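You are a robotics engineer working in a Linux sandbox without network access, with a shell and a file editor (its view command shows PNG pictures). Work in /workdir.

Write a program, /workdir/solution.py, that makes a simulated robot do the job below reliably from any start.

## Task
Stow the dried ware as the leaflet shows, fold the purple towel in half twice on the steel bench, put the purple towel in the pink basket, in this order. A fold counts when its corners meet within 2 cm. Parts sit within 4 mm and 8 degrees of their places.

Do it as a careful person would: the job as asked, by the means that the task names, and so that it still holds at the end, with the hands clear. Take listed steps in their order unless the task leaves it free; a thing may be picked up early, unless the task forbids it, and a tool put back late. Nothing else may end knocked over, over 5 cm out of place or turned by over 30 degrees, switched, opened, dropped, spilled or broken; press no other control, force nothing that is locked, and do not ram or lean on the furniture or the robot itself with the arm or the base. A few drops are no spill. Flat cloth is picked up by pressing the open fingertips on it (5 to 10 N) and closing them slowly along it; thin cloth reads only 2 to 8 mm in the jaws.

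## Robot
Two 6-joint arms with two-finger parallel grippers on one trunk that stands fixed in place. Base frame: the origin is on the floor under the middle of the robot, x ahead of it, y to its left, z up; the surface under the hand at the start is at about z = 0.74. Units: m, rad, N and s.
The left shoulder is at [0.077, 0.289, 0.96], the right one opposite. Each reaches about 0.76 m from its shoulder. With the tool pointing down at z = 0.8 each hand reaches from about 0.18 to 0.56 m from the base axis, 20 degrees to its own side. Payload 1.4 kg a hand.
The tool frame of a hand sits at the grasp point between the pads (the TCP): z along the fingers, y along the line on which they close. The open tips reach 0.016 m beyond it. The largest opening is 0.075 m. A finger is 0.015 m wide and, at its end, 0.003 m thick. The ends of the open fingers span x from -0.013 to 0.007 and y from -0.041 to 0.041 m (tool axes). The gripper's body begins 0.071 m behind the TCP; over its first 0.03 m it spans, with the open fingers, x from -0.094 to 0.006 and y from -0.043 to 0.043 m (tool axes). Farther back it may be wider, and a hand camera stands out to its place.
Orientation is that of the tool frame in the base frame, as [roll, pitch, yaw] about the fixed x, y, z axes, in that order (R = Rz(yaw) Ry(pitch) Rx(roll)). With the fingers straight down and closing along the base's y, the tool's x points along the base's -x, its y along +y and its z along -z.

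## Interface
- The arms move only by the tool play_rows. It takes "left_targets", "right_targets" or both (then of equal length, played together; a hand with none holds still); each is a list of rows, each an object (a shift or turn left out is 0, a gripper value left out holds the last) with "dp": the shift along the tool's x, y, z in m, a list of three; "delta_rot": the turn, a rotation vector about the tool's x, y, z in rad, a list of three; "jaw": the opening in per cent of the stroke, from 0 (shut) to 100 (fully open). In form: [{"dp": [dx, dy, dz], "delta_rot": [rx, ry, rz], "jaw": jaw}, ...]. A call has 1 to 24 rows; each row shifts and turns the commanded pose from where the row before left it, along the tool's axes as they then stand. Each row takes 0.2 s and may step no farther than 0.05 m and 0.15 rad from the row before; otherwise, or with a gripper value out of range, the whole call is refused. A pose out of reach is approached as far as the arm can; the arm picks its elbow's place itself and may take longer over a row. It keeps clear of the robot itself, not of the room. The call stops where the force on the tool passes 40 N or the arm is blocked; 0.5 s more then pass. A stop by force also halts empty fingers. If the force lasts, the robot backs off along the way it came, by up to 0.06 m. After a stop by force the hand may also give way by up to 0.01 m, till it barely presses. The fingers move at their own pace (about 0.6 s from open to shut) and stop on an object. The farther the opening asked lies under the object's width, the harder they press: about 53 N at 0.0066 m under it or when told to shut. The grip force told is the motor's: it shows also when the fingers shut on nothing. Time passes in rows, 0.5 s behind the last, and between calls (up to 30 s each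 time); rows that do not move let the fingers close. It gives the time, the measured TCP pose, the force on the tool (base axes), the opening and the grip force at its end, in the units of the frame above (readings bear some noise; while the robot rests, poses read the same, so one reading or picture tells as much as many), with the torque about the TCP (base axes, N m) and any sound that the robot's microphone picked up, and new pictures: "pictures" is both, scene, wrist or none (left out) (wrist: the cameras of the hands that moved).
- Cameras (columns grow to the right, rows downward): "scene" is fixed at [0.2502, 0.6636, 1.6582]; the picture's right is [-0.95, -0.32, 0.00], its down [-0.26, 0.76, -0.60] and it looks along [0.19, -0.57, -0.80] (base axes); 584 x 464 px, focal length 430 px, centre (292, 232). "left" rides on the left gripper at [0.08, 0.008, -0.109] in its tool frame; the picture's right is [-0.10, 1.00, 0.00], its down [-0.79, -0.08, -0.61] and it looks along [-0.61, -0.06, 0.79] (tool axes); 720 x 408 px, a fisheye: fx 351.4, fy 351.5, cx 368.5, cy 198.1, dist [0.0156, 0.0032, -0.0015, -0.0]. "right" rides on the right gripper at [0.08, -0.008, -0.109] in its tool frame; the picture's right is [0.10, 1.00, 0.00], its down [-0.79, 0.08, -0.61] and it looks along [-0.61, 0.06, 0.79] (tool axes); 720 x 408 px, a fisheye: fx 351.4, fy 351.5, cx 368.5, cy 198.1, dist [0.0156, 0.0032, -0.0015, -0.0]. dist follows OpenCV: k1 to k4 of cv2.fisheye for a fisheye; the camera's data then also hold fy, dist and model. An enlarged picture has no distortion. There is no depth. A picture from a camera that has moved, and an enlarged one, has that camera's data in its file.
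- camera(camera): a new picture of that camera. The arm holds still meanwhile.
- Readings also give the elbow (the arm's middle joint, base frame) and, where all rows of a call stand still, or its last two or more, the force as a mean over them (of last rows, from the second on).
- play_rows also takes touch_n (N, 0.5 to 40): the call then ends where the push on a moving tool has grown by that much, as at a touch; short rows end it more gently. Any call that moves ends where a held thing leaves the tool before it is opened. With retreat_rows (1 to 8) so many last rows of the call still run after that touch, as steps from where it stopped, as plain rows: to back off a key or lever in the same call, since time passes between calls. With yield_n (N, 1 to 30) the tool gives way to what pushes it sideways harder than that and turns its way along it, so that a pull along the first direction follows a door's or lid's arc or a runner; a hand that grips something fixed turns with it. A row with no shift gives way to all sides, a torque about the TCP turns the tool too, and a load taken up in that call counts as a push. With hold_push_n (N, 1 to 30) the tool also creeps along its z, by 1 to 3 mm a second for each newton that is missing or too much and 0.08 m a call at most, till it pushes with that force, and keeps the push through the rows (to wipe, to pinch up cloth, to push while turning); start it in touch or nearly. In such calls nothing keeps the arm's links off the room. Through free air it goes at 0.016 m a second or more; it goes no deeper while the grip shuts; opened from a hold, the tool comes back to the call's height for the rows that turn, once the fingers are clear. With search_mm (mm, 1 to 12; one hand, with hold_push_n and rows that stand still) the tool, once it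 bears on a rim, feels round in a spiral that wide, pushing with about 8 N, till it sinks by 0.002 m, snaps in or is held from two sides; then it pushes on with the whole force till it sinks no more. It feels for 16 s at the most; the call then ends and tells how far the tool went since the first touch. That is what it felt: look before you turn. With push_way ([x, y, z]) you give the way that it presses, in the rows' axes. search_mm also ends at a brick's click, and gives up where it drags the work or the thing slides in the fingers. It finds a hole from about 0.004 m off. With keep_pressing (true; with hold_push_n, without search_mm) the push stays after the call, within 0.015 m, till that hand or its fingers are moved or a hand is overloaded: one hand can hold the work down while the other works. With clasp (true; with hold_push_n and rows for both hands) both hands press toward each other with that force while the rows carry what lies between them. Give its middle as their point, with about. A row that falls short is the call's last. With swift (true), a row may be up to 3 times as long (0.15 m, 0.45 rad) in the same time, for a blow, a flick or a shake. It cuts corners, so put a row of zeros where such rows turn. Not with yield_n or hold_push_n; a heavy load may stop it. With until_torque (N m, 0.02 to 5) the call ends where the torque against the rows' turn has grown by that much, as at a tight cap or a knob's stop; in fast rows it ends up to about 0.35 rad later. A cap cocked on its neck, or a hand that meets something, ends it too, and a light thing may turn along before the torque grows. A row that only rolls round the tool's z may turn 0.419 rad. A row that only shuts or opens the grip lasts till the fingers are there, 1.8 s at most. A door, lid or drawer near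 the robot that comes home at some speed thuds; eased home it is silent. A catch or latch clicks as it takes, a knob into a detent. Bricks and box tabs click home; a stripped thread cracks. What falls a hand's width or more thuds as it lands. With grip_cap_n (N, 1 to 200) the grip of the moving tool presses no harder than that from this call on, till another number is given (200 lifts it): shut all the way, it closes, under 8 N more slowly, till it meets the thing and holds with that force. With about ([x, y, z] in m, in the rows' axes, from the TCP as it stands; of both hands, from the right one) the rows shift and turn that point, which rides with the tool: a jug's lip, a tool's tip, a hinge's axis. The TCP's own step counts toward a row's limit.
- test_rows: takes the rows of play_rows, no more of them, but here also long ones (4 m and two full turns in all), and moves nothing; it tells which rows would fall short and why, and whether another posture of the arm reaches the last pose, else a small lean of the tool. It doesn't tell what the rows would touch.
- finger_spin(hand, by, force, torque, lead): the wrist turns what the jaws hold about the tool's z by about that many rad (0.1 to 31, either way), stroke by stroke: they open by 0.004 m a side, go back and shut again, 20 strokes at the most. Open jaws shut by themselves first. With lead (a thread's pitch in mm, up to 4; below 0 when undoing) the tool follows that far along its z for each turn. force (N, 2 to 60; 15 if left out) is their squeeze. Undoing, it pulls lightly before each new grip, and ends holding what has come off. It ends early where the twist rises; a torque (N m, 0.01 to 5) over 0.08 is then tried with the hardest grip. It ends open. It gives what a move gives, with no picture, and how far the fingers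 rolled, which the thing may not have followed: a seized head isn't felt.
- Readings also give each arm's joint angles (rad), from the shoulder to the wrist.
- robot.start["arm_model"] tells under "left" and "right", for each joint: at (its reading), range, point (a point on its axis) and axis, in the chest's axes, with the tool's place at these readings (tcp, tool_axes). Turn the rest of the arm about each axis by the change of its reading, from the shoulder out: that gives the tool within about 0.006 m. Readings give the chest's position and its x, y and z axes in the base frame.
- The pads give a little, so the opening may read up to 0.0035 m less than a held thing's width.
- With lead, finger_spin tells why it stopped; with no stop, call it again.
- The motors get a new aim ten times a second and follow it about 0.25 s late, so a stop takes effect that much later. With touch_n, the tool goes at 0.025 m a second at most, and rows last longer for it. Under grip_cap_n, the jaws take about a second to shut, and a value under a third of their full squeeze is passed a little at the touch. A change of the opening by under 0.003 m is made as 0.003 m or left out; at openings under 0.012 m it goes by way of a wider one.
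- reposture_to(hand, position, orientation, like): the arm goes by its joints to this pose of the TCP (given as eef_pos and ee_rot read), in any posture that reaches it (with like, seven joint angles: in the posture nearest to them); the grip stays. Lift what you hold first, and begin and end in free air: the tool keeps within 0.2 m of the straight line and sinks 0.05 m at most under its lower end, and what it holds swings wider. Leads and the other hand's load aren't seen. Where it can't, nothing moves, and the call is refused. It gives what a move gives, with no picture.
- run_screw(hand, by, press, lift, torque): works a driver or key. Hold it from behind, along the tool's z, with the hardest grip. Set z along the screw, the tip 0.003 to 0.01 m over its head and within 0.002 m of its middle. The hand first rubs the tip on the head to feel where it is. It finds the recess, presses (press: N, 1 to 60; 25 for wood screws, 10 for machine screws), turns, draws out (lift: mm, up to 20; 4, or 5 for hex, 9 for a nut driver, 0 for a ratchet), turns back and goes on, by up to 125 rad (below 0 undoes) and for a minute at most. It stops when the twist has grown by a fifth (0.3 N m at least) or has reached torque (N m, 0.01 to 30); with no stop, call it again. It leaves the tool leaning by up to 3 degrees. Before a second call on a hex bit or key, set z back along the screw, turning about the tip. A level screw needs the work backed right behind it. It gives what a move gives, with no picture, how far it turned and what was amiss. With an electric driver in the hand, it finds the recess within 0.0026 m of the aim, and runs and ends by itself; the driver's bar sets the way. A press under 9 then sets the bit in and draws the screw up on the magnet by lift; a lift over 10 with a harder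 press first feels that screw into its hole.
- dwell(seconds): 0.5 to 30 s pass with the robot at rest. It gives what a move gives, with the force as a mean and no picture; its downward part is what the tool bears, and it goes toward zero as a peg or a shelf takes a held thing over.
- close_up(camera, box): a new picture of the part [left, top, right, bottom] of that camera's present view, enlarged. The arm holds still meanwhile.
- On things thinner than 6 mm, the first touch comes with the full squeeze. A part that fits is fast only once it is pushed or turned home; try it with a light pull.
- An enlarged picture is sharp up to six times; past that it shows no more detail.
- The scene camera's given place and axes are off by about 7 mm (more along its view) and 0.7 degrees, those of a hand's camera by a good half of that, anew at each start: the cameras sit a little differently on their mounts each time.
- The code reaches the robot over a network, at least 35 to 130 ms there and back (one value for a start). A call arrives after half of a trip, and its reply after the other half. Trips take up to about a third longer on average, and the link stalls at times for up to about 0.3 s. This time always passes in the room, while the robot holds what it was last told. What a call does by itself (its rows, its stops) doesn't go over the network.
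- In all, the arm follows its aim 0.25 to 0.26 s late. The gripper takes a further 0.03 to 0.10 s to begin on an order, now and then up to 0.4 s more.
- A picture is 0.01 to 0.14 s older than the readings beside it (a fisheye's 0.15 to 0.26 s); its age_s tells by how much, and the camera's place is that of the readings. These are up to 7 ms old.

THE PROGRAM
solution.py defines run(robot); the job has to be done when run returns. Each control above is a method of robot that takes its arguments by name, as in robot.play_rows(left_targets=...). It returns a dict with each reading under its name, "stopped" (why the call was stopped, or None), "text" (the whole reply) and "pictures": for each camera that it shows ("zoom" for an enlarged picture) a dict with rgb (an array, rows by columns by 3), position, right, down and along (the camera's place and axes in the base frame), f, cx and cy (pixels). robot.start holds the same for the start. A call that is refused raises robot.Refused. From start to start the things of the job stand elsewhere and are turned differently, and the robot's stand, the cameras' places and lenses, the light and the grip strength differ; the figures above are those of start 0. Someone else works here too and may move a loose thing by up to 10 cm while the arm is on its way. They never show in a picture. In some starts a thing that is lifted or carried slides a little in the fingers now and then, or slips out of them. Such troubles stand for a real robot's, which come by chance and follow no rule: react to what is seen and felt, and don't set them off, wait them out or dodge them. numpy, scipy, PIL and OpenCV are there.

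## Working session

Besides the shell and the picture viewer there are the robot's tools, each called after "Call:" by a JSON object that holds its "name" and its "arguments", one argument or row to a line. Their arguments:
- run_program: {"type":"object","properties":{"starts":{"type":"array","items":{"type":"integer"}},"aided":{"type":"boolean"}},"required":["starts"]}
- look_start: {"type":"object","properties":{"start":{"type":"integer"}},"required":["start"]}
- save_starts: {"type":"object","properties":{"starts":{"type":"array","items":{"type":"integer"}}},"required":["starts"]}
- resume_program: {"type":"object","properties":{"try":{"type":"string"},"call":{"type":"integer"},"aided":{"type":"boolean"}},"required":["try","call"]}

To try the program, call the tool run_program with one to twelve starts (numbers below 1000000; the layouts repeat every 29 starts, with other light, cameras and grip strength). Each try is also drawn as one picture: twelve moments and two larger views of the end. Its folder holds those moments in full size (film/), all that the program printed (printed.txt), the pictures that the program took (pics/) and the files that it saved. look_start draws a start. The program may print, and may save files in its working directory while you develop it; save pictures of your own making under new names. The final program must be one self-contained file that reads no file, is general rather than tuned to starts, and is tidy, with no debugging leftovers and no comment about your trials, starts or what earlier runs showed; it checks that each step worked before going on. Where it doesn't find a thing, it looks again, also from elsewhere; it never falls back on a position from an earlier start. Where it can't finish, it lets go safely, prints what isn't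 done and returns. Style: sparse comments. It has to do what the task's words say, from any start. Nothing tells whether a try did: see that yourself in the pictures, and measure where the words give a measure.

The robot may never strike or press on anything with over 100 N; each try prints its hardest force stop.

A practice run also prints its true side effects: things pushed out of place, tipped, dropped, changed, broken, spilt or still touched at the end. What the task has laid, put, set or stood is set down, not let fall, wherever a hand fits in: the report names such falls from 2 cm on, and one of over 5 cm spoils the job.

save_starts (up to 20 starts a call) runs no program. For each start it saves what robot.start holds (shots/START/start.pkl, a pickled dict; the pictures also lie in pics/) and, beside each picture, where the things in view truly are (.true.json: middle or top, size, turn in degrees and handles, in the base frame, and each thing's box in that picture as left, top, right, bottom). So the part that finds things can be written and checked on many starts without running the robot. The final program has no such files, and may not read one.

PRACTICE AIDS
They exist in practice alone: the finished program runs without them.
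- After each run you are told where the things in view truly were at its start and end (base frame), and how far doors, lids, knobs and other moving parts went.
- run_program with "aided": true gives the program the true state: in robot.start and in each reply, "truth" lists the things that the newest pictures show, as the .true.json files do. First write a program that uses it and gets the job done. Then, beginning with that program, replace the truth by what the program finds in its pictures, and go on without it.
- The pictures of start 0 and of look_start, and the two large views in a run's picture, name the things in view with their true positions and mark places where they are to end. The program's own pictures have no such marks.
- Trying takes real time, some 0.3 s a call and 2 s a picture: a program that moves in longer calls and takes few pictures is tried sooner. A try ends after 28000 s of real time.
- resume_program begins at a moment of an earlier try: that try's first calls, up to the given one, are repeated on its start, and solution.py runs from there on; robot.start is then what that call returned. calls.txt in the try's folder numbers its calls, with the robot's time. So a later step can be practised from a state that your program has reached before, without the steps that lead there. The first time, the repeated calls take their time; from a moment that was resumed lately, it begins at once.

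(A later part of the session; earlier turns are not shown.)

```bash
cd /workdir && cat src/d_room.py src/g_shape.py; cat src/dev.py; for f in e.py e2.py e3.py e6.py l2.sh tl.sh; do echo "--- $f"; cat $f; done
```

```text
WARE = {BOWL: BOWLS, LARGE_BASIN: 1, SMALL_BASIN: 1}
SURE = {BOWL: 0.62, SMALL_BASIN: 0.42, LARGE_BASIN: 0.42}
CLEAR = {BOWL: 0.47, SMALL_BASIN: 0.21, LARGE_BASIN: 0.21, LADLE: 0.25}
STANDING, ASKEW = vec(0.004, 0.004, 0.001, 0.015, 0.015, 1e-5), vec(0.004, 0.004, 0.005, 0.08, 0.08, 1e-5)


def hand_points(p, R, gap):
    """Points on a hand's outside: those of the fingers, and those of its body and camera."""
    finger = np.array([[0, 3, 16], [6, 7, -12], [-22, 5, -12], [8, 17, -40], [-38, 12, -40], [8, 24, -68], [-50, 22, -68]]) * 1e-3
    body = [(x, y, z) for x in (0.006, -0.045, -0.094) for y in (-0.05, 0, 0.05) for z in (-0.07, -0.11)]
    body += [(x, y, z) for x in (0.05, 0.098) for y in (-0.024, 0.024) for z in (-0.095, -0.135)]
    body += [(x, y, z) for x in (-0.005, -0.085) for y in (-0.04, 0.04) for z in (-0.17, -0.24)]
    fingers = np.concatenate([(finger + vec(0, gap / 2, 0)) * (1, s, 1) for s in (1, -1)])
    return p + fingers @ R.T, p + np.array(body) @ R.T


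class Room:
    """What the cameras have shown: things that stand still serve as landmarks for the arms' calibration."""

    def __init__(self, body):
        self.body, self.robot = body, body.robot
        self.views, self.things = [], []
        self.fixed, self.stand, self.left_bound = 0, None, np.inf
        self.cloth = np.zeros((0, 2))

    def all_of(self, kind):
        return [t for t in self.things if t.kind is kind]

    def snap(self, arm):
        return View(self.robot.camera(camera=arm.side)["pictures"][arm.side], arm)

    def mark(self, view, reach, others=()):
        others = [*self.things, *others]
        for thing in self.things:
            view.marks.pop(thing, None)
            if thing.landmark and np.linalg.norm(thing.p - view.p) < 0.8:
                marks, count = view.trace(thing, reach, others)
                close = (np.abs(view.misfit(thing, marks)[0]) < 0.5 * reach).sum()
                if close >= max(8, 0.45 * count):
                    view.marks[thing] = marks

    def take_in(self, view, doubt=0.02, others=()):
        """Adds a picture: finds where it was taken from, and improves the calibration by it."""
        view.align([t for t in self.things if t.landmark and np.linalg.norm(t.p - view.p) < 0.8], [*self.things, *others], doubt)
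        self.mark(view, 3, others)
        for old in self.views[:-3] if self.fixed else ():
            old.shed()
        self.views = self.views[:self.fixed] + self.views[self.fixed:][-30:] + [view]
        adjust(self.views, (30, 10, 3, 1) if doubt > 0.03 else (6, 2))
        self.mark(view, 2, others)
        adjust(self.views, (1,))
        view.arm.slack = view.x
        return view

    def look(self, arm, others=()):
        return self.take_in(self.snap(arm), others=others)

    def locate(self, view, kind, around, span=0.14):
        """A vessel that is not on the list, at or near a place, as this picture shows it; or None."""
        seen = Thing(kind, around, spread=STANDING)
        if view.polish(seen, self.things) > CLEAR[kind] and seen.tilt < 3.5 and self.free(seen.p, 0.09):
            return seen
        for _, guess in view.spot(kind, at(around, BENCH + 0.01), span, LOOSE, self.things, heights=(0.01, 0.01), most=5):
            seen = Thing(kind, guess.p, guess.R, ASKEW)
            if self.free(seen.p, 0.09) and view.polish(seen, self.things) > CLEAR[kind]:
                return seen
        return None

    def ground(self, p, radius):
        """The height of the flat support under a disc; None if the disc lies over an edge or the towel."""
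        if len(self.cloth) and np.linalg.norm(self.cloth - p[:2], axis=1).min() < radius + 0.015:
            return None
        plates = [(t, vec(0, 0, 0), vec(0.17, 0.16), TRAY_FLOOR) for t in self.all_of(TRAY)]
        for thing, middle, half, z in [*plates, (self.stand, vec(0, -0.1245, 0), vec(0.098, 0.2225), BENCH + 0.005)]:
            beyond = (np.abs((p - thing.p) @ thing.R - middle)[:2] - half).max()
            if beyond < radius + 0.004:
                return z if beyond < -radius - 0.012 else None
        return BENCH

    def clearance(self, points, skip=()):
        """About how far the nearest of these points stays from the bench and what stands on it."""
        gaps = [points[:, 2] - BENCH - 0.008, np.maximum(points[:, 0] - 0.11, np.abs(points[:, 1]) - 0.24),
                self.left_bound - points[:, 1]]
        for thing in self.things:
            if thing.kind.radius and thing not in skip:
                gaps.append(np.maximum(np.linalg.norm((points - thing.p)[:, :2], axis=1) - thing.kind.radius,
                                       points[:, 2] - thing.p[2] - thing.kind.height))
        local = (points - self.stand.p) @ self.stand.R
        for a, b in (*POSTS, RAIL, *PEGS):
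            t = ((local - a) @ (b - a) / ((b - a) @ (b - a))).clip(0, 1)
            gaps.append(np.linalg.norm(local - a - t[:, None] * (b - a), axis=1) - 0.015)
        return np.min(gaps)

    def find_fingers(self, view):
        """The fingers' outline tells how the camera sits on its mount."""
        arm, fingers = view.arm, Thing(FINGERS, np.zeros(3))
        fingers.outline = finger_outline(view.gap)
        if not any(v.arm is arm for v in self.views):
            trials = grid(*[(0.0135, 0.0015)] * 3)
            arm.x[11:14] -= trials[view.votes(fingers, trials, 2).argmax(), :3] @ view.hand[1]
            view.update()
        view.marks[fingers] = view.trace(fingers, 3)[0]
        view.mask()

    def explore(self, view):
        """Takes in a picture of an arm that is not calibrated yet, and the bowls that it shows."""
        count = sum(v.arm is view.arm and len(v.marks) > 1 for v in self.views)
        self.find_fingers(view)
        if count:
            self.take_in(view, (0.08, 0.06, 0.045)[min(count, 3) - 1])
        else:
            self.views.append(view)
        if len(self.all_of(BOWL)) < BOWLS or not count:
            for share, seen in view.spot(BOWL, at(view.p + 0.25 * view.R[:, 2], TRAY_FLOOR), 0.35, LOOSE, self.things,
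                                         step=0.008, heights=(0.02, 0.02)):
                seen = Thing(BOWL, seen.p, seen.R, ASKEW)
                if (share > 0.7 and np.linalg.norm(seen.p - view.p) < 0.5 and self.free(seen.p, 0.11)
                        and view.polish(seen, self.things) > CLEAR[BOWL]):
                    marks = view.trace(seen, 2, self.things)[0]
                    self.things.append(Thing(BOWL, at(seen.p, TRAY_FLOOR)))
                    view.marks[self.things[-1]] = marks
            adjust(self.views, (30, 10, 3, 1))
        view.maps = {}
        return [t for t in view.marks if t.kind is BOWL]

    def free(self, places, room):
        out = np.ones(np.shape(places)[:-1], bool)
        for thing in self.things:
            if thing.kind.discs:
                out &= np.linalg.norm((places - thing.p)[..., :2], axis=-1) > room
        return out

    def vote(self, views, kind, around, span, step=0.006, turns=None, R=None, room=0.0):
        """The best place for a thing by several pictures, fitted to them; with its agreement."""
        thing = Thing(kind, at(around, kind.foot), R, ROUND if turns is None else ON_BENCH)
        trials = grid((span[0], step), (span[1], step), None, None, None, turns)
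        trials = trials[self.free(thing.p + trials[:, :3], room)]
        places, score = thing.p + trials[:, :3], np.zeros(len(trials))
        for view in views:
            near = np.linalg.norm(places - view.p, axis=1) < 0.6
            near &= view.sees(view.project(places), -1000 * np.abs(kind.outline[:, :2]).max())
            if near.any():
                score[near] += np.maximum(view.votes(thing, trials[near], 4, 32) - 0.25, 0)
        best = 0.0, np.zeros(6)
        for _ in range(3):
            thing.x = thing.mean = trials[score.argmax()]
            score[np.linalg.norm(trials[:, :2] - thing.x[:2], axis=1) < 2.5 * step] = 0
            best = max(best, (self.refit(views, thing), thing.x), key=lambda f: f[0])
        share, thing.x = best
        thing.mean = thing.x * (1, 1, 0, 0, 0, 1)
        return thing, share

    def refit(self, views, thing, reaches=(10, 6, 3, 2)):
        """Fits one thing to several pictures; gives the share of its visible outline that agrees."""
        views = [v for v in views if np.linalg.norm(thing.p - v.p) < 0.6]
        for reach in reaches:
            traced = [(v, v.trace(thing, reach, self.things)[0]) for v in views]
            for _ in range(2):
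                sums = [v.normal_equations(thing, marks, 0.6 * reach) for v, marks in traced]
                A, b = sum(s[0] for s in sums) + np.zeros((6, 6)), sum(s[1] for s in sums) + np.zeros(6)
                T = thing.twists * thing.spread
                thing.x = thing.x - thing.spread * np.linalg.solve(
                    T.T @ A @ T + np.eye(6), T.T @ b + (thing.x - thing.mean) / thing.spread)
        return self.agreement(views, thing)

    def agreement(self, views, thing):
        shares = np.array([v.agreement(thing, self.things) for v in views if np.linalg.norm(thing.p - v.p) < 0.6] + [(0, 0.1)])
        return shares[:, 0] @ shares[:, 1] / max(shares[:, 1].sum(), 0.6)

    def forget(self, thing):
        self.things.remove(thing)
        for view in self.views:
            view.marks.pop(thing, None)

    def take_stock(self):
        """Drops what was wrongly taken for a bowl, and seeks missing ware in the pictures so far."""
        for bowl in self.all_of(BOWL):
            if self.agreement(self.views, bowl) < 0.45:
                self.forget(bowl)
        for kind, count in WARE.items():
            while len(self.all_of(kind)) < count and self.seek(kind, (0.4, -0.1), (0.26, 0.66), SURE[kind], room=0.115):
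                pass
        return all(len(self.all_of(kind)) >= count for kind, count in WARE.items())

    def settle(self):
        for reach in (3, 2):
            for view in self.views:
                self.mark(view, reach)
            adjust(self.views, (reach / 2,) * 2)

    def vantage(self, arm, target, R, distance=0.3, above=20):
        """A hand's pose from which its camera sees the target just over the fingertips."""
        ray = vec(-np.sin(np.radians(38 - above)), 0, np.cos(np.radians(38 - above)))
        return target - R @ (arm.mount[0] + distance * ray), R

    def seek(self, kind, around, span, least, views=None, **search):
        """Adds a thing if the pictures so far show it clearly."""
        thing, share = self.vote(views or self.views, kind, around, span, **search)
        if share < least:
            return None
        self.things.append(thing)
        self.settle()
        return thing

    def ware_middle(self, arm):
        places = [t.p for t in self.things if t.kind.discs and t.p[1] * arm.sign > 0]
        return at(np.mean(places, axis=0), BENCH + 0.04) if places else None

    def tour(self, poses):
        self.body.move({arm: [pose] for arm, pose in poses.items()}, rest=3, jaw=OPEN)
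        for arm in poses:
            self.explore(self.snap(arm))

    def survey(self):
        """Finds the ware, the trays and the stand, and calibrates both arms on them."""
        left, right = arms = self.body.arms
        for places in (((0.25, 0.24), (0.22, -0.46)), ((0.3, 0.33), (0.2, -0.58)), ((0.3, 0.15), (0.3, -0.35))):
            poses = {arm: (at(p, 0.98), tool()) for arm, p in zip(arms, places) if self.ware_middle(arm) is None}
            if poses:
                self.tour(poses)
        if any(self.ware_middle(arm) is None for arm in arms):
            raise GiveUp("no bowls were found")
        for tilt, roll, distance in ((22, -75, 0.29), (8, 35, 0.33), (20, -20, 0.3)):
            middles = {arm: self.ware_middle(arm) for arm in arms}
            self.tour({arm: self.vantage(arm, p, tool(arm.azimuth(p), tilt, roll * arm.sign), distance)
                       for arm, p in middles.items()})
            self.take_stock()
        for arm in arms:
            self.seek(TRAY, self.ware_middle(arm), (0.12, 0.12), 0.6, [v for v in self.views if v.arm is arm],
                      step=0.008, turns=(0.2, 0.05))
        middle = (self.ware_middle(left)[1] + self.ware_middle(right)[1]) / 2
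        self.tour({arm: (vec(0.37, middle + 0.17 * arm.sign, 0.96), tool(-20 * arm.sign, 15)) for arm in arms})
        ring, share = self.vote(self.views[-4:], RING, (0.6, middle), (0.15, 0.3), room=0.12)
        if share < 0.5:
            raise GiveUp("the stand was not found")
        self.stand = self.seek(STAND, ring.p, (0.003, 0.003), 0.3, step=0.003, turns=(0.3, 0.01))
        self.fixed = len(self.views)
        self.left_bound = max(t.p[1] for t in self.all_of(BOWL)) + 0.095
        cloth = np.concatenate([v.on_level(np.argwhere(purple(v.rgb)[::4, ::4])[:, ::-1] * 4, BENCH + 0.01)[:, :2]
                                for v in self.views[-2:]])
        self.cloth = cloth[np.linalg.norm(cloth - np.median(cloth, axis=0), axis=1) < 0.22] if len(cloth) else cloth


SIDE = 0.275
AHEAD, ASIDE = vec(1, 0, 0), vec(0, 1, 0)


def pink(rgb):
    r, g, b = np.moveaxis(cv2.GaussianBlur(rgb, (0, 0), 1).astype(np.float32) + 4, -1, 0)
    return cv2.morphologyEx(((r > 1.35 * g) & (r > 1.1 * b) & (b > 0.95 * g) & (r > 45)).astype(np.uint8), cv2.MORPH_OPEN, np.ones((3, 3))) > 0


def straight(points):
    """The middle of some points, the direction from the first to the last, and how far they stray from that line."""
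    middle = points.mean(0)
    way = np.linalg.svd(points - middle, full_matrices=False)[2][0]
    return middle, way * np.sign(way @ (points[-1] - points[0])), np.abs(np.cross(points - middle, way)[:, 2]).max()


def crossing(a, way_a, b, way_b):
    return a + way_a * np.cross(b - a, way_b)[2] / (np.cross(way_a, way_b)[2] + 1e-12)


class Corner:
    """A corner of an outline, with the edges that leave it clockwise and anticlockwise."""

    def __init__(self, shape, index):
        (a, self.back, stray_a), (b, self.forth, stray_b) = (
            straight(shape.outline.take(index + s * np.arange(5, 29), 0, mode="wrap")) for s in (-1, 1))
        self.index, self.p = index, crossing(a, self.back, b, self.forth)
        self.angle = np.degrees(np.arccos(np.clip(self.back @ self.forth, -1, 1)))
        self.blunt = np.linalg.norm(shape.outline - self.p, axis=1).min()
        self.stray = max(stray_a, stray_b)
        self.raised = (np.linalg.norm(shape.disputed - self.p, axis=1) < 0.025).sum() * Shape.CELL ** 2 / 0.05
        self.doubt = abs(self.angle - 90) / 40 + (self.blunt + self.stray + self.raised) / 0.012


class Shape:
    """The patch of a colour on a level: what some pictures show in that colour, and none in another."""

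    CELL, HALF = 0.001, 300

    def __init__(self, views, around, colour=purple, z=BENCH + 0.003):
        self.origin = at(around, z) - self.HALF * self.CELL * vec(1, 1, 0)
        cells = self.places(np.dstack(np.indices((2 * self.HALF,) * 2)))
        yes, no = np.zeros((2, *cells.shape[:2]), bool)
        for view in views:
            u = view.project(cells)
            seen = view.sees(u) & (sample(view.room, u) > 0)
            coloured = sample(colour(view.rgb).astype(np.float32), u) > 0.5
            yes, no = yes | (seen & coloured), no | (seen & ~coloured)
        patch = cv2.morphologyEx((yes & ~no).astype(np.uint8), cv2.MORPH_CLOSE, np.ones((3, 3)))
        outline = max(cv2.findContours(patch, cv2.RETR_EXTERNAL, cv2.CHAIN_APPROX_NONE)[0], key=cv2.contourArea, default=None)
        self.area = 0.0 if outline is None else cv2.contourArea(outline) * self.CELL ** 2
        if self.area < 0.001:
            raise Again("it is not in view")
        filled = cv2.drawContours(np.zeros_like(patch), [outline], 0, 1, -1)
        self.middle = self.places(np.argwhere(filled).mean(0))
        self.disputed = self.places(np.argwhere(yes & no & (filled == 0)))
        outline = ndimage.gaussian_filter1d(outline[:, 0, ::-1].astype(float), 1.5, axis=0, mode="wrap")
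        length = np.r_[0, np.linalg.norm(np.diff(outline, axis=0), axis=1).cumsum()]
        outline = np.c_[[np.interp(np.arange(0, length[-1]), length, v) for v in outline.T]].T
        self.sure = ndimage.maximum_filter(no, 5)[tuple(outline.round().astype(int).T)]
        self.outline = self.places(outline)

    def places(self, cells):
        return self.origin + self.CELL * cells @ np.eye(3)[:2]

    def corners(self):
        """The outline's outward corners, anticlockwise."""
        before, after = (unit(np.roll(self.outline, 22 * s, 0) - np.roll(self.outline, 3 * s, 0)) for s in (1, -1))
        bend = np.arctan2(np.cross(after, before)[:, 2], -(before * after).sum(1))
        peaks = (bend > 0.8) & (bend == ndimage.maximum_filter1d(bend, 31, mode="wrap"))
        peaks &= ndimage.minimum_filter1d(self.sure, 45, mode="wrap")
        return [Corner(self, i) for i in np.flatnonzero(peaks)]

    def box(self):
        """The middle, axes and sides (the longer first) of the least rectangle around it."""
        middle, sides, angle = cv2.minAreaRect(self.outline[:, :2].astype(np.float32))
        return at(middle, BENCH), about(UP, angle + 90 * (sides[0] < sides[1])), np.sort(sides)[::-1]

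import pickle, os, time
np.set_printoptions(precision=4,suppress=True,linewidth=200)
LOGF=open('log.txt','w')
def log(*a):
    print(*a,file=LOGF,flush=True)
def state(b,tag='',arms=None):
    for a in arms or b.arms:
        p,R=a.pose; g=a.goal()
        log('%6.1f'%b.reply['time_s'],tag,a.side[0],p,'err',np.round((p-g[0])*1000,1),np.round(np.degrees(turn_of(R@g[1].T)),1),'F',a.force,'gap',a.gap,b.reply[a.side+'_grip_force'],b.reply['stopped'] or '')
def things(rep,name): return [t for t in rep.get('truth',[]) if name in t['name']]
class Tape:
    "records every call, so that a run can be replayed offline"
    def __init__(s,robot): s.r=robot; s.start=robot.start; s.calls=[]; s.Refused=robot.Refused; s.truth={}
    def __getattr__(s,name):
        def f(**k):
            r=getattr(s.r,name)(**k); s.calls.append((name,k,dict(r,pictures={c:dict(p,rgb=None) for c,p in r.get('pictures',{}).items()}))); s.last=r
            if r.get('stopped'): log('   STOP',name,r['stopped'])
            return r
        return f
    def save(s): pickle.dump((s.start,s.calls),open('tape.pkl','wb'))
def szoom(robot,P,w):
    c=Camera(robot.start['pictures']['scene'])
    u,v=c.project(P); w=w*c.f[0]/np.linalg.norm(P-c.p); h=w*464/584
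    u=np.clip(u,w/2,584-w/2); v=np.clip(v,h/2,464-h/2)
    return robot.close_up(camera='scene',box=[int(u-w/2),int(v-h/2),int(u+w/2),int(v+h/2)])
def wzoom(room,view,P,w):
    u,v=view.project(P); h=min(w,400); u=np.clip(u,w/2,720-w/2); v=np.clip(v,h/2,408-h/2)
    return View(room.robot.close_up(camera=view.arm.side,box=[int(u-w/2),int(v-h/2),int(u+w/2),int(v+h/2)])['pictures']['zoom'],view.arm)
def report(room):
    for a in room.body.arms:
        log(a.side,'off',np.degrees(a.x[:6]).round(2),'foot',(a.x[6:9]*1e3).round(1),np.degrees(a.x[9:11]).round(2),'mount',(a.x[11:14]*1e3).round(1),np.degrees(a.x[14:17]).round(2),'sag',np.degrees(a.x[17:]).round(2))
    log(' '.join(v.arm.side[0]+':'+''.join(t.kind.name[0] for t in v.marks) for v in room.views))
    log([(t.kind.name,*np.round(t.p[:2]*1e3).astype(int).tolist()) for t in room.things])
STANDXY=[]
def tr(rep,kind,near):
    for t in things(rep,'stand'): STANDXY[:]=[vec(*t['centre'][:2],.74)+(0,.1247,0)]
    T=things(rep,{'bowl':'bowl','small basin':'small nest','large basin':'large nest'}[kind.name])
    if T and STANDXY:
        T=sorted(T,key=lambda t:np.linalg.norm(vec(*t['centre'])-near-(0,0,.2)) if dist(t['centre'],near)<.12 else 9)[:1]
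        log('   TRUE',[(np.round((vec(*t['centre'])-STANDXY[0])*1e3,1).tolist(),t['tilt']) for t in T])

def tru(rep,last=2):
    for t in things(rep,'stand'): STANDXY[:]=[vec(*t['centre'][:2],.74)+(0,.1247,0)]
    T=[t for t in rep.get('truth',[]) if ('bowl' in t['name'] or 'basin' in t['name']) and STANDXY and dist(t['centre'],STANDXY[0])<.03]
    T.sort(key=lambda t:t['centre'][2]+(-.02 if 'large' in t['name'] else -.01 if 'small' in t['name'] else 0))
    return ' '.join('%s(%.0f %.0f %.0f|%d)'%(t['name'][0].upper(),*((vec(*t['centre'])-STANDXY[0])*1e3-(0,0,t['size'][2]*500)),t['tilt']) for t in T[-last:])
def checkpoint(name,robot,obj):
    room=obj if isinstance(obj,Room) else obj.room; r=room.robot
    room.robot=room.body.robot=room.body.left.robot=room.body.right.robot=None
    for v in room.views: v.shed()
    import types,sys
    class P(pickle.Pickler):
        def persistent_id(s,o):
            if isinstance(o,(type,Kind)):
                for k,v in G.items():
                    if v is o: return k
    P(open(name+'.ck','wb')).dump(obj); log('checkpoint',name,len(robot.calls))
    room.robot=room.body.robot=room.body.left.robot=room.body.right.robot=r
def restore(path,robot):
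    class U(pickle.Unpickler):
        def persistent_load(s,k): return G[k]
    obj=U(open(path,'rb')).load(); room=obj if isinstance(obj,Room) else obj.room
    room.robot=room.body.robot=room.body.left.robot=room.body.right.robot=robot
    return obj
G=globals()
def lnear(rep,p):
    T=things(rep,'ladle'); return min(T,key=lambda t:np.linalg.norm(vec(*t['centre'])-p)) if T else None
def ltru(rep,p):
    t=lnear(rep,p); return t and '(%.0f %.0f %.0f) yaw %d tilt %d'%(*(vec(*t['centre'])*1e3),t['yaw'],t['tilt'])
LCENTRE=vec(.09,0,.009)
def lerr(rep,l):
    t=lnear(rep,l.point(*LCENTRE))
    return t and 'err%s yaw %d/%d tilt %d/%.0f'%(((l.point(*LCENTRE)-t['centre'])*1e3).round(0),t['yaw'],bearing(l.R[:,0]),t['tilt'],np.degrees(np.arccos((l.R@CUP_AXES)[2,2])))
def htru(rep):
    for t in things(rep,'stand'): STANDXY[:]=[vec(*t['centre'][:2],.74)+(0,.1247,0)]
    return ' '.join('(%.0f %.0f %.0f|%d,%d)'%(*((vec(*t['centre'])-STANDXY[0])*1e3),t['yaw'],t['tilt']) for t in things(rep,'ladle') if t['centre'][2]>.82)
def variant(tag):
    i=0
    while True:
        try: os.mkdir('/workdir/var/%s_%d'%(tag,i)); return i
        except FileExistsError: i+=1
def towel(rep,room):
    for t in things(rep,'stand'): STANDXY[:]=[vec(*t['centre'][:2],.74)+(0,.1242,0)]
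    T=things(rep,'towel')
    if T: return np.array(T[0]['own_corners'])+at(room.stand.p-STANDXY[0],0),T[0]
    return None,None
def tlog(tag,rep,room):
    c,t=towel(rep,room)
    log('%6.1f'%room.body.reply['time_s'],tag,t and ' | '.join('%.0f %.0f %.0f'%tuple((p-(0,0,.74))*1e3) for p in c)+' open %.2f top %.0f'%(t['lies_open'],(t['top_z']-.74)*1e3),'gap',*['%.1f'%(a.gap*1e3) for a in room.body.arms]); return c
def resumed(robot,path):
    room=restore(path,robot); b=room.body; b.take(robot.start)
    for a in b.arms: a.aim=a.read_pose()
    STANDXY[:]=[room.sxy]; return room
def tipzoom(room,arm,w=260,name=None):
    cam=Camera(dict(rgb=np.zeros((408,720,3)),f=351.4,cx=360,cy=204,dist=[.0156,.0032,-.0015,0]),*arm.camera_in_hand()); u,v=cam.project(vec(0,0,.012))
    return room.robot.close_up(camera=arm.side,box=[int(u-w/2),int(max(0,v-w/2)),int(u+w/2),int(max(0,v-w/2)+w)])
TUNE={}; SHOTS=[]
def keep(tag,job,views,shape):
    c=tlog(tag,job.room.robot.last,job.room) if tag=='see' else towel(job.room.robot.last,job.room)[0]
    if tag=='see' and c is not None: log('   GAPS',gaps(c))
    SHOTS.append([dict(tag=tag,data=dict(v.data,rgb=cv2.imencode('.png',v.rgb)[1]),p=v.p,R=v.R,hand=v.hand,gap=v.gap,truth=c,around=shape.middle) for v in views])
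def gaps(c):
    d=np.linalg.norm((c[:,None]-c)[...,:2],axis=2)
    return ' '.join('%s%s(%.0f %.0f %.0f)'%('ABCD'[i],'ABCD'[j],*((c[j]-c[i])*1e3)) for i in range(4) for j in range(i+1,4) if d[i,j]<.07)
def rel(tag,p,job,way,across,which):
    c=towel(job.room.robot.last,job.room)[0]
    if c is not None: log('   REL',tag,' '.join('%s(%.0f %.0f)'%(k,(c['ABCD'.index(k)]-p)@way*1e3,(c['ABCD'.index(k)]-p)@across*1e3) for k in which),'gap %.1f'%(job.body.right.gap*1e3))
--- e.py
def run(robot):
  robot=Tape(robot)
  try:
    b=Robot(robot); L,R=b.arms; room=Room(b); t0=time.process_time()
    room.survey(); report(room); log(time.process_time()-t0,b.reply['time_s'],len(room.cloth))
    for c in robot.calls: tru(c[2])
    st=Stacking(room); st.run(); log('END',tru(robot.last,9),b.reply['time_s'],time.process_time(),__import__('resource').getrusage(0).ru_maxrss/1e3)
    checkpoint('stacked',robot,st)
    # test of the nudge on a tall stack
    x=room.stand.x.copy(); P=room.stand.p.copy()
    class Fake:
        def __getattr__(s,n): return P+d if n=='p' and __import__('sys')._getframe(1).f_code.co_name=='centre' else getattr(real,n)
    real=room.stand
    for d in (vec(.006,.002,0),vec(0,0,0)):
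        room.stand=Fake(); log('TEST',d); st.centre(); log(tru(robot.last,9))
  finally: robot.save()
--- e2.py
def run(robot):
  robot=Tape(robot)
  try:
    st=restore('/workdir/runs/016_start33/stacked.ck',robot); room=st.room; b=room.body
    room.stand.outline=STAND.outline
    tru(robot.start)
    h=Hanging(room); h.run(); log('END',htru(robot.last),b.reply['time_s'],time.process_time())
    checkpoint('hung',robot,h)
  finally: robot.save()
--- e3.py
def own(job):
    """corner offsets from A in the towel's own axes (x: along the spine to the open side, y: flap short)"""
    c,t=towel(job.room.robot.last,job.room); a=np.radians(job.spin); R=about(UP,-job.spin)
    return ' '.join('%s(%.0f %.0f %.0f)'%('ABCD'[j],*(R@(c[j]-c[0])*1e3)) for j in (1,2,3))+' top %.0f'%((t['top_z']-.74)*1e3)
def cycle(job,shape,facing,to,push,rp,lean):
    arm,body=job.body.left,job.body; middle,axes,_=shape.box()
    facing+=(bearing(axes[:,0])-facing+45)%90-45; job.spin=facing+90
    start=at(middle,BENCH+.008); R,there=tool(facing,lean),tool(to,lean); end=vec(.39,job.lane+.02,BENCH+.01)
    log('CYC before',own(job),'push',push,'release',rp,'lean',lean)
    job.park(body.right); job.hover({arm:(start,R)},OPEN); job.pinch({arm:(start,R)},.01,push); g=arm.gap
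    job.carry({arm:[(start+.02*UP,R),(at(start,BENCH+.095),R)]},step=.012)
    job.carry({arm:[(at(end,BENCH+.095),there)]},angle=.08); job.spin=to+90
    job.carry({arm:[(end,there)]},True,step=.01)
    log('CYC down  ',own(job),'gap %.1f %.1f'%(g*1e3,arm.gap*1e3))
    opt={}
    if rp:
        opt={'hold_push_n':rp,'push_way':(-there[2]).tolist()}; body.play({arm:[{}]*3},**opt)
    for _ in range(3):
        with suppress(Again):
            body.grip([arm],OPEN,max(2,int((OPEN-arm.gap)/.005)),**opt); break
    body.move({arm:[(arm.goal()[0]+.03*UP,None),(arm.goal()[0]+.06*UP-.04*there[:,2],None)]},step=.01)
    job.last_seen=end; shape=job.see(); log('CYC after ',own(job),(shape.box()[2]*1e3).round()); return shape
def run(robot):
  robot=Tape(robot); T0=time.time(); TUNE.update(dry=1,tries=6,nostow=1); V=variant('e43')
  TUNE.update({'lean':34,'push':8,'dr':0,'x2':0,'y2':.003,'z2':.024,'g2':.04,'b2':0,'u2':.012,'s2':.035,'r1':-55,'gap':.048,'in':-.003,'r0':4,'y1':.0045,'al':.025})
  TUNE.update([{},{'gap':.054,'in':0},{'push':10,'lean':26},{'gap':.054,'lean':20}][V%4])
  log(V,TUNE)
  try:
    b=Robot(robot); room=Room(b); room.survey(); job=Folding(room)
    for c in robot.calls: towel(c[2],room)
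    room.sxy=STANDXY[0]; checkpoint('room',robot,room)
    job.run(); shape=job.see()
    if job.folds_in(shape)==2:
      for i,(f,t) in enumerate(((-90,-10),(-10,-90),(-90,-10))): shape=cycle(job,shape,f,t,[10,6][(V//4+i)%2],[3,7,0][(V+i)%3],36)
  except (Again,GiveUp) as e: log('END',e,b.reply['text'][b.reply['text'].find('hand out')-6:][:200])
  finally: log('wall',time.time()-T0,'cpu',time.process_time()); robot.save(); pickle.dump(SHOTS,open('shots.pkl','wb'))
--- e6.py
def run(robot):
  robot=Tape(robot)
  TUNE.update({'lean':34,'push':8,'dr':0,'x2':0,'y2':0,'z2':.024,'g2':.04,'b2':0,'u2':.012,'s2':.035,'r1':-55,'gap':.048,'in':-.003,'r0':4,'y1':.0045,'al':.025,'pin':.04,'pinx':0,'ping':0})
  try:
    room=resumed(robot,'/workdir/runs/043_start6/room.ck'); b=room.body; job=Folding(room); job.last_seen=vec(.39,-.09,BENCH); b.dwell()
    job.second_fold(job.see())
    job.folds_in(job.see())
  except (Again,GiveUp) as e: log('END',e,b.reply['text'][b.reply['text'].find('hand out')-6:][:200])
--- l2.sh
#!/bin/bash
d=$(ls -d runs/* | tail -1); echo $d; cat $d/log.txt | cut -c1-160; python3 mont.py v/a.png 3 .7 $(ls $d/pics/*left.png | tail -${1:-5}) $(ls $d/pics/*right.png | tail -1); date
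--- tl.sh
#!/bin/bash
n=${1:-$(ls runs | tail -1 | cut -c1-3)}
for d in $(for x in runs/${n}_*; do echo "$(head -1 $x/log.txt | cut -d' ' -f1) $x"; done | sort -n | cut -d' ' -f2); do echo "== $d $(head -1 $d/log.txt | cut -c1-3)"; sed -n '/ far /,$p' $d/log.txt | awk '/CYC/{c=1} !(c&&/GAPS/)' | grep -E "${2:-GAPS|REL|CYC|AGAIN|END|slide}" | sed -e 's/^ *//' -e 's/GAPS //' -e 's/REL //' -e 's/CYC //' -e 's/ BD(.*//' | cut -c1-130; done; date
```

```bash
cd /workdir && cat src/c_sight.py
```

```text
# How red, green and blue change from the inside of an edge to its outside.
ANY, BRIGHTER, DARKER = vec(0, 0, 0), vec(0.33, 0.33, 0.33), vec(-0.33, -0.33, -0.33)
INTO_BLUE, OUT_OF_BLUE = vec(-1.3, 0, 0.8), vec(1.3, 0, -0.8)


def wire(points, sense=ANY, tube=0.0):
    """Outline rows (point, tangent, sense, tube radius) along a chain of points, the inside to its left."""
    a, b = np.asarray(points[:-1], float), np.asarray(points[1:], float)
    return np.c_[(a + b) / 2, unit(b - a), np.tile(np.r_[sense, tube], (len(a), 1))]


def line(a, b, sense=ANY, tube=0.0, step=0.012):
    return wire(np.linspace(a, b, max(1, round(np.linalg.norm(np.subtract(b, a)) / step)) + 1), sense, tube)


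def rod(a, b, tube, step=0.012):
    return np.r_[line(a, b, ANY, tube, step), line(b, a, ANY, tube, step)]


def circle(radius, z, sense=ANY, tube=0.0, count=48):
    a = np.linspace(0, 2 * np.pi, count + 1)
    r = radius / np.cos(np.pi / count)
    return wire(np.c_[r * np.cos(a), r * np.sin(a), np.full(len(a), z)], sense, tube)


def oblong(length, width, z, corner, sense=ANY, tube=0.0, step=0.015):
    x, y = length / 2, width / 2
    ends = [((x, corner - y), (x, y - corner)), ((x - corner, y), (corner - x, y)),
            ((-x, y - corner), (-x, corner - y)), ((corner - x, -y), (x - corner, -y))]
    return np.concatenate([line(at(a, z), at(b, z), sense, tube, step) for a, b in ends])


def finger_outline(gap):
    rows = []
    for s in (1, -1):
        points = (FINGER + vec(0, gap / 2, 0)) * (1, s, 1)
        rows += [line(a, b, BRIGHTER, step=0.003) for a, b in zip(points[::s][:-1], points[::s][1:])]
    return np.concatenate(rows)


FINGER = np.array([[77, 168, -400], [73, 114, -260], [64, 66, -120], [64, 41, 20], [52, 25, 160], [52, 0, 160],
                   [-51, 0, 160], [-153, 0, 60], [-388, 0, -300]]) * 1e-4
FINGER_HULL = np.r_[FINGER, np.array([[8, 21, -52], [8, 24, -68], [8, 0, -72], [-60, 0, -68], [-30, 22, -68]]) * 1e-3]
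PALM_HULL = np.array([[x, y, z] for x in (0.006, -0.1) for y in (-0.052, 0.052) for z in (-0.068, -0.13)])


class Kind:
    """A sort of thing: its outline about the middle of its foot, the finer one that shows from close by,
    and the discs (radius, height) by which it hides others."""

    def __init__(self, name, outline, foot=BENCH, discs=(), detail=None, size=(0, 0)):
        self.name, self.outline, self.foot, self.discs = name, outline, foot, discs
        self.detail = outline if detail is None else detail
        self.radius, self.height = discs[0] if discs else size


def basin(name, radius, height, floor):
    """A steel basin shows both sides of its rim's bead, its flange's inner edge and rings on its floor."""
    flange = circle(radius - 0.0098, height - 0.002)
    outline = np.r_[circle(radius, height, BRIGHTER, -0.0012), circle(radius, height, DARKER, 0.0012, 24),
                    flange[::2], circle(floor, 0.0014, DARKER)]
    detail = np.r_[circle(radius, height, ANY, -0.0012), circle(radius, height, ANY, 0.0012), flange, circle(floor, 0.0014),
                   circle(1.113 * floor, 0.0052)[::2], circle(0.44 * floor, 0.0014)[::2], circle(0.531 * floor, 0.0014)[::2]]
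    return Kind(name, outline, TRAY_FLOOR, ((radius + 0.001, height + 0.001), (0.75 * radius, height / 2), (floor, 0)), detail)


def moved(rows, p, R):
    return np.c_[p + rows[:, :3] @ R.T, rows[:, 3:6] @ R.T, rows[:, 6:]]


def cup_outline(count):
    return moved(circle(CUP_RADIUS, 0, count=count), CUP_AT, CUP_AXES)


def ladle_outline(step):
    corners = np.r_[HANDLE * (1, -1, 1), HANDLE[::-1]]
    a = np.linspace(0, 2 * np.pi, round(0.08 / step) + 1)
    handle = [line(p, q, step=step) for p, q in zip(corners[:-1], corners[1:])]
    handle.append(wire(np.c_[0.008 * np.cos(a), 0.0046 * np.sin(a), 0 * a]))
    return np.r_[moved(np.concatenate(handle), HOLE, HANDLE_AXES), cup_outline(round(0.3 / step))]


TRAY_FLOOR = BENCH + 0.004
BOWL = Kind("bowl", circle(0.0582, 0.0525, INTO_BLUE), TRAY_FLOOR, ((0.061, 0.053), (0.053, 0.03), (0.036, 0.008)),
            circle(0.059, 0.0525, INTO_BLUE, -0.001, 96))
SMALL_BASIN = basin("small basin", 0.0777, 0.0493, 0.0439)
LARGE_BASIN = basin("large basin", 0.0916, 0.0546, 0.0513)
RING = Kind("ring", np.r_[circle(0.0572, 0.0075, DARKER), circle(0.0615, 0.0085, BRIGHTER)])
# The stand's axes have their origin in the ring.
POSTS = [(vec(0.075, y, 0.01), vec(0.075, y, 0.26)) for y in (-0.102, -0.337)]
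RAIL = vec(0.075, -0.116, 0.275), vec(0.075, -0.323, 0.275)
PEGS = [(vec(0.075, y, 0.275), vec(0.019, y, 0.281)) for y in (-0.137, -0.217, -0.297)]
STAND = Kind("stand", np.concatenate([RING.outline, *[rod(a, b, 0.005, 0.018) for a, b in (*POSTS, RAIL)],
                                      *[rod(0.8 * a + 0.2 * b, b, 0.002, 0.007) for a, b in PEGS],
                                      line((-0.0988, 0.09, 0.003), (-0.0988, -0.34, 0.003), BRIGHTER, step=0.015)]))
# A ladle's axes are those in which it lies, with the origin under its cup and x toward its hole.
CUP_AT, CUP_AXES, CUP_RADIUS = vec(0, 0, 0.0232), about((0, 1, 0), 20.5), 0.0361
HOLE, HANDLE_AXES = vec(0.2063, 0, 0.003), about((0, 1, 0), 2.7)
HANDLE = np.array([[-168, 80, 0], [-158, 50, 0], [-95, 51, 0], [-70, 65, 0], [-45, 86, 0], [-25, 99, 0], [-8, 104, 0],
                   [8, 101, 0], [12.3, 75, 0], [14.1, 25, 0]]) * (1e-3, 1e-4, 0)
CUP = Kind("cup", cup_outline(32))
LADLE = Kind("ladle", ladle_outline(0.012), TRAY_FLOOR, detail=ladle_outline(0.004), size=(0.037, 0.036))
TRAY = Kind("tray", oblong(0.33, 0.31, 0.006, 0.02, OUT_OF_BLUE, 0.005))
ON_BENCH, ROUND = vec(0.1, 0.1, 0.0005, 1e-5, 1e-5, 0.3), vec(0.1, 0.1, 0.0005, 1e-5, 1e-5, 1e-5)
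LOOSE = vec(0.1, 0.1, 0.02, 0.06, 0.06, 1e-5)


class Thing:
    """Something seen; x is its shift and turn, in a frame (pivot, axes), from where it was first taken to be."""

    def __init__(self, kind, p, R=None, spread=ROUND, frame=None):
        self.kind, self.outline, self.landmark = kind, kind.outline, True
        self.base = np.asarray(p, float), np.eye(3) if R is None else R
        self.origin, self.axes = frame or (self.base[0], np.eye(3))
        self.x, self.mean, self.spread = np.zeros(6), np.zeros(6), spread

    @property
    def pivot(self):
        return self.origin + self.axes @ self.x[:3]

    @property
    def p(self):
        return self.pivot + turn(self.axes @ self.x[3:]) @ (self.base[0] - self.origin)

    @property
    def R(self):
        return turn(self.axes @ self.x[3:]) @ self.base[1]

    @property
    def tilt(self):
        return np.degrees(np.arccos(min(self.R[2, 2], 1)))

    @property
    def twists(self):
        return twists(self.pivot, self.axes)

    def point(self, *local):
        return self.p + self.R @ vec(*local)


def purple(rgb):
    r, g, b = np.moveaxis(cv2.GaussianBlur(rgb, (0, 0), 1).astype(np.float32) + 4, -1, 0)
    return cv2.morphologyEx(((r > 1.2 * g) & (b > 1.5 * g) & (b > 1.1 * r)).astype(np.uint8), cv2.MORPH_OPEN, np.ones((3, 3))) > 0


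def grid(*ranges):
    """All mixes of up to six ranges (half width, step) as rows of shift and turn."""
    axes = [np.arange(-round(r[0] / r[1]), round(r[0] / r[1]) + 1) * r[1] if r else [0.0] for r in ranges]
    return np.stack(np.meshgrid(*axes, *[[0.0]] * (6 - len(axes)), indexing="ij"), -1).reshape(-1, 6)


def twists(p, R=np.eye(3)):
    """Velocity at the origin and spin for shifts along, and turns about, the axes R at p."""
    return np.block([[R, np.cross(p, R.T).T], [np.zeros((3, 3)), R]])


class View(Camera):
    """A hand's picture; x is the slack in the arm's joints when it was taken."""

    SLACK = np.radians([0.12, 0.1, 0.12, 0.2, 0.15, 0.15])

    def __init__(self, data, arm):
        super().__init__(data)
        self.arm, self.q, self.gap = arm, arm.q, arm.gap
        self.load = arm.chain.load(self.q, arm.burden)
        self.x, self.mean, self.spread = np.zeros(6), np.zeros(6), self.SLACK
        self.zoom = self.f[0] / 351
        self.grain = max(1.0, self.zoom / 2)
        self.image = cv2.GaussianBlur(self.rgb.astype(np.float32), (0, 0), 0.7 * self.grain)
        self.marks, self.maps = {}, {}
        self.update()
        self.mask()

    def update(self):
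        arm = self.arm
        frames = arm.chain.frames(self.q + arm.bent(self.load, self.x))
        t, R = frames[-1]
        self.hand = p, R = arm.placed(t + R @ Chain.TCP_AT, R @ Chain.TCP_AXES)
        mp, mR = arm.camera_in_hand()
        self.p, self.R = p + R @ mp, R @ mR
        points, axes = arm.placed(np.array([t + r @ c for (t, r), c in zip(frames, Chain.AXIS_AT)]),
                                  np.array([r @ a for (_, r), a in zip(frames, arm.chain.axes)]).T)
        joints = np.r_[np.cross(points, axes.T).T, axes]
        self.twists = np.c_[joints, twists(arm.foot + arm.x[6:9])[:, :5], twists(self.p, R),
                            joints[:, 1:4] * self.load[1:4], joints]

    def mask(self, margin=4):
        """Works out which pixels the gripper leaves clear."""
        clear = np.ones(self.rgb.shape[:2], np.uint8)
        for hull in [(FINGER_HULL + vec(0, self.gap / 2, 0)) * (1, s, 1) for s in (1, -1)] + [PALM_HULL]:
            points = np.concatenate([(hull[:, None] * t + hull * (1 - t)).reshape(-1, 3) for t in (0.25, 0.5, 1)])
            pixels = self.project(self.hand[0] + points @ self.hand[1].T).clip(-5000, 5000)
            cv2.fillConvexPoly(clear, cv2.convexHull(pixels.astype(np.int32)), 0)
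        if self.dist is not None:
            rows, columns = np.indices(clear.shape)
            clear[np.hypot(columns - self.centre[0], rows - self.centre[1]) > 385] = 0
        self.room = cv2.distanceTransform(np.pad(clear, 1), cv2.DIST_L2, 3)[1:-1, 1:-1] / self.zoom - margin

    def shed(self):
        """Frees the picture; the traced edges stay."""
        self.data = self.rgb = self.image = self.room = self.maps = None

    def frame_of(self, thing):
        return self.hand if thing.kind is FINGERS else (thing.p, thing.R)

    def edges(self, thing, rows):
        """Where outline rows lie in the room, as this camera sees them."""
        p, R = self.frame_of(thing)
        P, T = p + rows[:, :3] @ R.T, rows[:, 3:6] @ R.T
        return P + rows[:, 9:] * unit(np.cross(P - self.p, T)), T

    def hidden(self, P, things):
        out = np.zeros(len(P), bool)
        for thing in things:
            eye, local = (self.p - thing.p) @ thing.R, (P - thing.p) @ thing.R
            for radius, z in thing.kind.discs:
                t = (z - eye[2]) / np.minimum(local[:, 2] - eye[2], -1e-6)
                out |= (t > 0) & (t < 1) & (np.linalg.norm((eye + t[:, None] * (local - eye))[:, :2], axis=1) < radius + 0.003)
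        return out

    def edge_map(self, sense, tolerance):
        """At half size and for 16 directions: how clear an edge of this sense lies within tolerance."""
        key = (*sense, tolerance)
        if key not in self.maps:
            small = cv2.GaussianBlur(cv2.resize(self.image, None, fx=0.5, fy=0.5, interpolation=cv2.INTER_AREA),
                                     (0, 0), 0.5 * self.grain)
            level = cv2.blur(small, (5, 5)) + 15
            slope = (cv2.Sobel(small, -1, 1, 0) + 1j * cv2.Sobel(small, -1, 0, 1)) / (8 * level)
            g = slope @ sense.astype(np.float32) if sense.any() else np.sqrt((slope ** 2).mean(-1))
            strength = np.abs(g) ** 2 / (np.abs(g) ** 2 + 0.035 ** 2)
            size = 1 + 2 * round(tolerance * self.zoom / 2)
            disc = cv2.getStructuringElement(cv2.MORPH_ELLIPSE, (size, size))
            layers = []
            for a in np.arange(16) * np.pi / 8:
                c = np.cos(np.angle(g) - a)
                layers.append(cv2.dilate((255 * strength * (c.clip(0) if sense.any() else c) ** 12).astype(np.uint8), disc))
            self.maps[key] = np.array(layers)
        return self.maps[key]

    def tried(self, thing, rows, trials):
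        """Pixels and directions of outline rows for each trial (shift, turn) of a thing."""
        P, T = self.edges(thing, rows)
        R = Rotation.from_rotvec(trials[:, 3:] @ thing.axes.T).as_matrix().transpose(0, 2, 1)
        moved = thing.pivot + trials[:, None, :3] @ thing.axes.T + (P - thing.pivot) @ R
        u = self.project(moved)
        return u, unit(self.project(moved + 1e-4 * T @ R) - u)

    def sharpness(self, thing, rows, trials):
        """For each trial: how steeply the picture changes across the outline, from 0 to 1."""
        if "slopes" not in self.maps:
            level = np.log(self.image + 15) * self.grain / 8
            self.maps["slopes"] = cv2.Sobel(level, -1, 1, 0), cv2.Sobel(level, -1, 0, 1)
        u, t = self.tried(thing, rows, trials)
        g = sample(self.maps["slopes"][1], u) * t[..., :1] - sample(self.maps["slopes"][0], u) * t[..., 1:]
        m = np.where(rows[:, 6:9].any(1), (g * rows[:, 6:9]).sum(-1).clip(0), np.sqrt((g ** 2).mean(-1)))
        return (m / (m + 0.04)).mean(1)

    def polish(self, thing, others=(), first=1500):
        """Searches a thing's spread for the sharpest fit of its fine outline; gives how far that fit stands out."""
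        chance, spread = np.random.default_rng(0), thing.spread
        for count in (first, *[250] * 9):
            rows = self.visible(thing, others, thing.kind.detail)
            if len(rows) < 0.17 * len(thing.kind.detail):
                return 0.0
            trials = np.r_[np.zeros((1, 6)), chance.normal(size=(count, 6)) * spread]
            score = np.concatenate([self.sharpness(thing, rows, part) for part in np.array_split(trials, count // 800 + 1)])
            best = (300 * score - (((thing.x + trials - thing.mean) / thing.spread) ** 2).sum(1) / 2).argmax()
            thing.x = thing.x + trials[best]
            spread = spread * (0.4 if count == first else 0.7)
        around = chance.normal(size=(100, 6)) * (0.008, 0.008, 0.008, 0, 0, 0)
        return score[best] - np.median(self.sharpness(thing, rows, around))

    def votes(self, thing, trials, tolerance=3, most=48, least=0.4):
        """For each trial (shift, turn) of a thing: the share of its outline that lies on edges."""
        rows = thing.outline[::int(np.ceil(len(thing.outline) / most))]
        out = []
        for part in np.array_split(trials, len(trials) // 2000 + 1):
            u, t = self.tried(thing, rows, part)
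            way = np.round(np.arctan2(t[..., 0], -t[..., 1]) * 8 / np.pi).astype(int) % 16
            x, y = np.moveaxis(u.clip(0, self.size - 1).astype(int), -1, 0)
            seen = self.sees(u) & ((self.room[y, x] > 0) | (thing.kind is FINGERS))
            score = np.zeros(seen.shape)
            for sense in np.unique(rows[:, 6:9], axis=0):
                k = (rows[:, 6:9] == sense).all(1)
                score[:, k] = self.edge_map(sense, tolerance)[way[:, k], y[:, k] // 2, x[:, k] // 2] / 255
            out.append((score * seen).sum(1) / np.maximum(seen.sum(1) + 0.08 * len(rows), least * len(rows)))
        return np.concatenate(out)

    def visible(self, thing, others=(), rows=None):
        """The rows of a thing's outline that this picture can show."""
        rows = thing.outline if rows is None else rows
        P, _ = self.edges(thing, rows)
        u = self.project(P)
        seen = self.sees(u, 4)
        if thing.kind is not FINGERS:
            seen &= (sample(self.room, u) > 0) & ~self.hidden(P, [o for o in others if o is not thing])
            for radius, z in thing.kind.discs[:1]:
                eye, local = (self.p - thing.p) @ thing.R, rows[:, :3]
                cross = eye + (z - eye[2]) / np.minimum(local[:, 2:] - eye[2], -1e-6) * (local - eye)
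                seen &= (local[:, 2] > z - 0.01) | (np.linalg.norm(cross[:, :2], axis=1) < radius - 0.012)
        return rows[seen]

    def profiles(self, thing, reach, others=()):
        """Edge strength across each visible outline point, at half-pixel steps out to reach."""
        rows = self.visible(thing, others)
        P, T = self.edges(thing, rows)
        u = self.project(P)
        t = unit(self.project(P + 1e-4 * T) - u)
        n = t[:, ::-1] * (-1, 1)
        half = int(np.ceil(2 * reach * self.zoom / self.grain)) + 2
        steps = np.arange(-half, half + 1) * 0.5 * self.grain
        along = vec(-2, -1, 0, 1, 2)[:, None] * self.grain
        shades = sample(self.image, u[:, None, None] + steps[:, None, None] * n[:, None, None]
                        + along * t[:, None, None]).mean(2)
        slope = (shades[:, 2:] - shades[:, :-2]) / (ndimage.uniform_filter1d(shades, 17, axis=1)[:, 1:-1] + 15)
        sense = rows[:, None, 6:9]
        score = np.where(sense.any(-1), (slope * sense).sum(-1), np.sqrt((slope ** 2).mean(-1)))
        return rows, u, n, steps[1:-1], score

    def trace(self, thing, reach, others=()):
        """The edges found near a thing's outline, and how many were looked for."""
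        rows, u, n, steps, score = self.profiles(thing, reach, others)
        a, b, c = score[:, :-2], score[:, 1:-1], score[:, 2:]
        worth = np.where((b >= a) & (b > c) & (b > 0.018), b / (np.abs(b) + 0.15), 0)
        worth = worth * np.exp(-(steps[1:-1] / (reach * self.zoom)) ** 2)
        i, k = np.arange(len(u)), worth.argmax(1)
        a, b, c, found = a[i, k], b[i, k], c[i, k], worth[i, k] > 0
        offset = steps[k + 1] + 0.25 * self.grain * (a - c) / np.minimum(a - 2 * b + c, -1e-9)
        return (rows[found], (u + offset[:, None] * n)[found], n[found]), len(rows)

    def misfit(self, thing, marks):
        """Misfit of traced edges (fisheye pixels) and its change with the thing's motion."""
        rows, u, n = marks
        P, _ = self.edges(thing, rows)
        seen = self.project(P + np.r_[np.zeros((1, 3)), 1e-5 * np.eye(3)][:, None])
        across = ((seen - u) * n).sum(-1) / self.zoom
        g = (across[1:] - across[0]).T / 1e-5
        return across[0], np.c_[g, np.cross(P, g)]

    def normal_equations(self, thing, marks, scale):
        r, W = self.misfit(thing, marks)
        w = 1 / (1 + (r / scale) ** 2) ** 2 / (0.25 * max(scale, 1) ** 2) / (1 + len(r) / 12)
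        return W.T @ (W * w[:, None]), W.T @ (r * w)

    def fit(self, thing, reaches=(8, 4, 2, 2), others=()):
        """Fits one thing to this picture; gives the share of its visible outline that agrees, and that size."""
        for reach in reaches:
            marks, count = self.trace(thing, reach, others)
            for _ in range(2):
                A, b = self.normal_equations(thing, marks, 0.6 * reach)
                T = thing.twists * thing.spread
                thing.x -= thing.spread * np.linalg.solve(T.T @ A @ T + np.eye(6),
                                                          T.T @ b + (thing.x - thing.mean) / thing.spread)
        return self.agreement(thing, others)

    def agreement(self, thing, others=()):
        marks, count = self.trace(thing, 2, others)
        return (np.abs(self.misfit(thing, marks)[0]) < 1).sum() / max(count, 1), count / len(thing.outline)

    def spot(self, kind, around, span, spread, others=(), step=0.006, heights=None, turns=None, R=None, most=8):
        """Things of a kind within span of a place, each fitted to this picture: (agreement, thing), best first."""
        probe = Thing(kind, around, R)
        trials = grid((span, step), (span, step), heights, None, None, turns)
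        places = probe.p + trials[:, :3]
        trials = trials[(np.linalg.norm(places - self.p, axis=1) < 0.75) & self.sees(self.project(places), -80 * self.zoom)]
        if not len(trials):
            return []
        score, found = self.votes(probe, trials, 4, 32), []
        for _ in range(most):
            if score.max() < 0.3:
                break
            best = trials[score.argmax()]
            thing = Thing(kind, around, R, spread)
            thing.x, thing.mean = best.copy(), best * (1, 1, 0, 0, 0, 1)
            share, seen = self.fit(thing, others=others)
            share *= min(1, seen / 0.55)
            score[np.linalg.norm(trials[:, :2] - best[:2], axis=1) < (0.06 if share > 0.85 else 0.02)] = 0
            found.append((share, thing))
        found.sort(key=lambda f: -f[0])
        return [f for i, f in enumerate(found) if all(dist(f[1].p, g[1].p) > 0.03 for g in found[:i])]

    def align(self, things, others, doubt):
        """Turns the camera, by up to doubt (rad), till known things lie on their edges."""
        parts = []
        for thing in things:
            rows = self.visible(thing, others)
            P, T = self.edges(thing, rows)
            parts.append(np.c_[P - self.p, T, rows[:, 6:9], np.zeros(len(P))])
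        rows = np.concatenate(parts + [np.zeros((0, 10))])
        if len(rows) < 20:
            return
        whole = Thing(Kind("all", rows), self.p, spread=np.r_[[0.2 * doubt] * 3, [doubt] * 3])
        trials = grid(None, None, None, *[(doubt, 0.012)] * 3)
        score = self.votes(whole, trials, 4, 120, 0.8) * (1 - 0.05 * (trials ** 2).sum(1) / doubt ** 2)
        whole.x = trials[score.argmax()].copy()
        self.fit(whole, (8, 5, 3, 2) if doubt > 0.03 else (5, 3, 2))
        self.p, self.R = self.p - whole.R.T @ whole.x[:3], whole.R.T @ self.R


FINGERS = Kind("fingers", None)


def adjust(views, scales=(1.0, 1.0)):
    """Fits the arms' calibrations and the things' places to all traced edges at once."""
    blocks = list(dict.fromkeys([b for view in views for b in (view.arm, view, *view.marks)]))
    ends = np.cumsum([len(b.x) for b in blocks])
    index = {b: np.arange(end - len(b.x), end) for b, end in zip(blocks, ends)}
    for scale in scales:
        H = np.eye(ends[-1])
        g = np.concatenate([(b.x - b.mean) / b.spread for b in blocks])
        for view in views:
            view.update()
            for thing, marks in view.marks.items():
                A, b = view.normal_equations(thing, marks, scale)
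                T = np.c_[-view.twists, thing.twists] * np.r_[view.arm.spread, view.spread, thing.spread]
                if thing.kind is FINGERS:
                    T[:, :11] = T[:, 17:] = 0
                i = np.r_[index[view.arm], index[view], index[thing]]
                H[np.ix_(i, i)] += T.T @ A @ T
                g[i] += T.T @ b
        step = np.linalg.solve(H, g)
        for b in blocks:
            b.x = b.x - b.spread * step[index[b]]
    for view in views:
        view.update()
```

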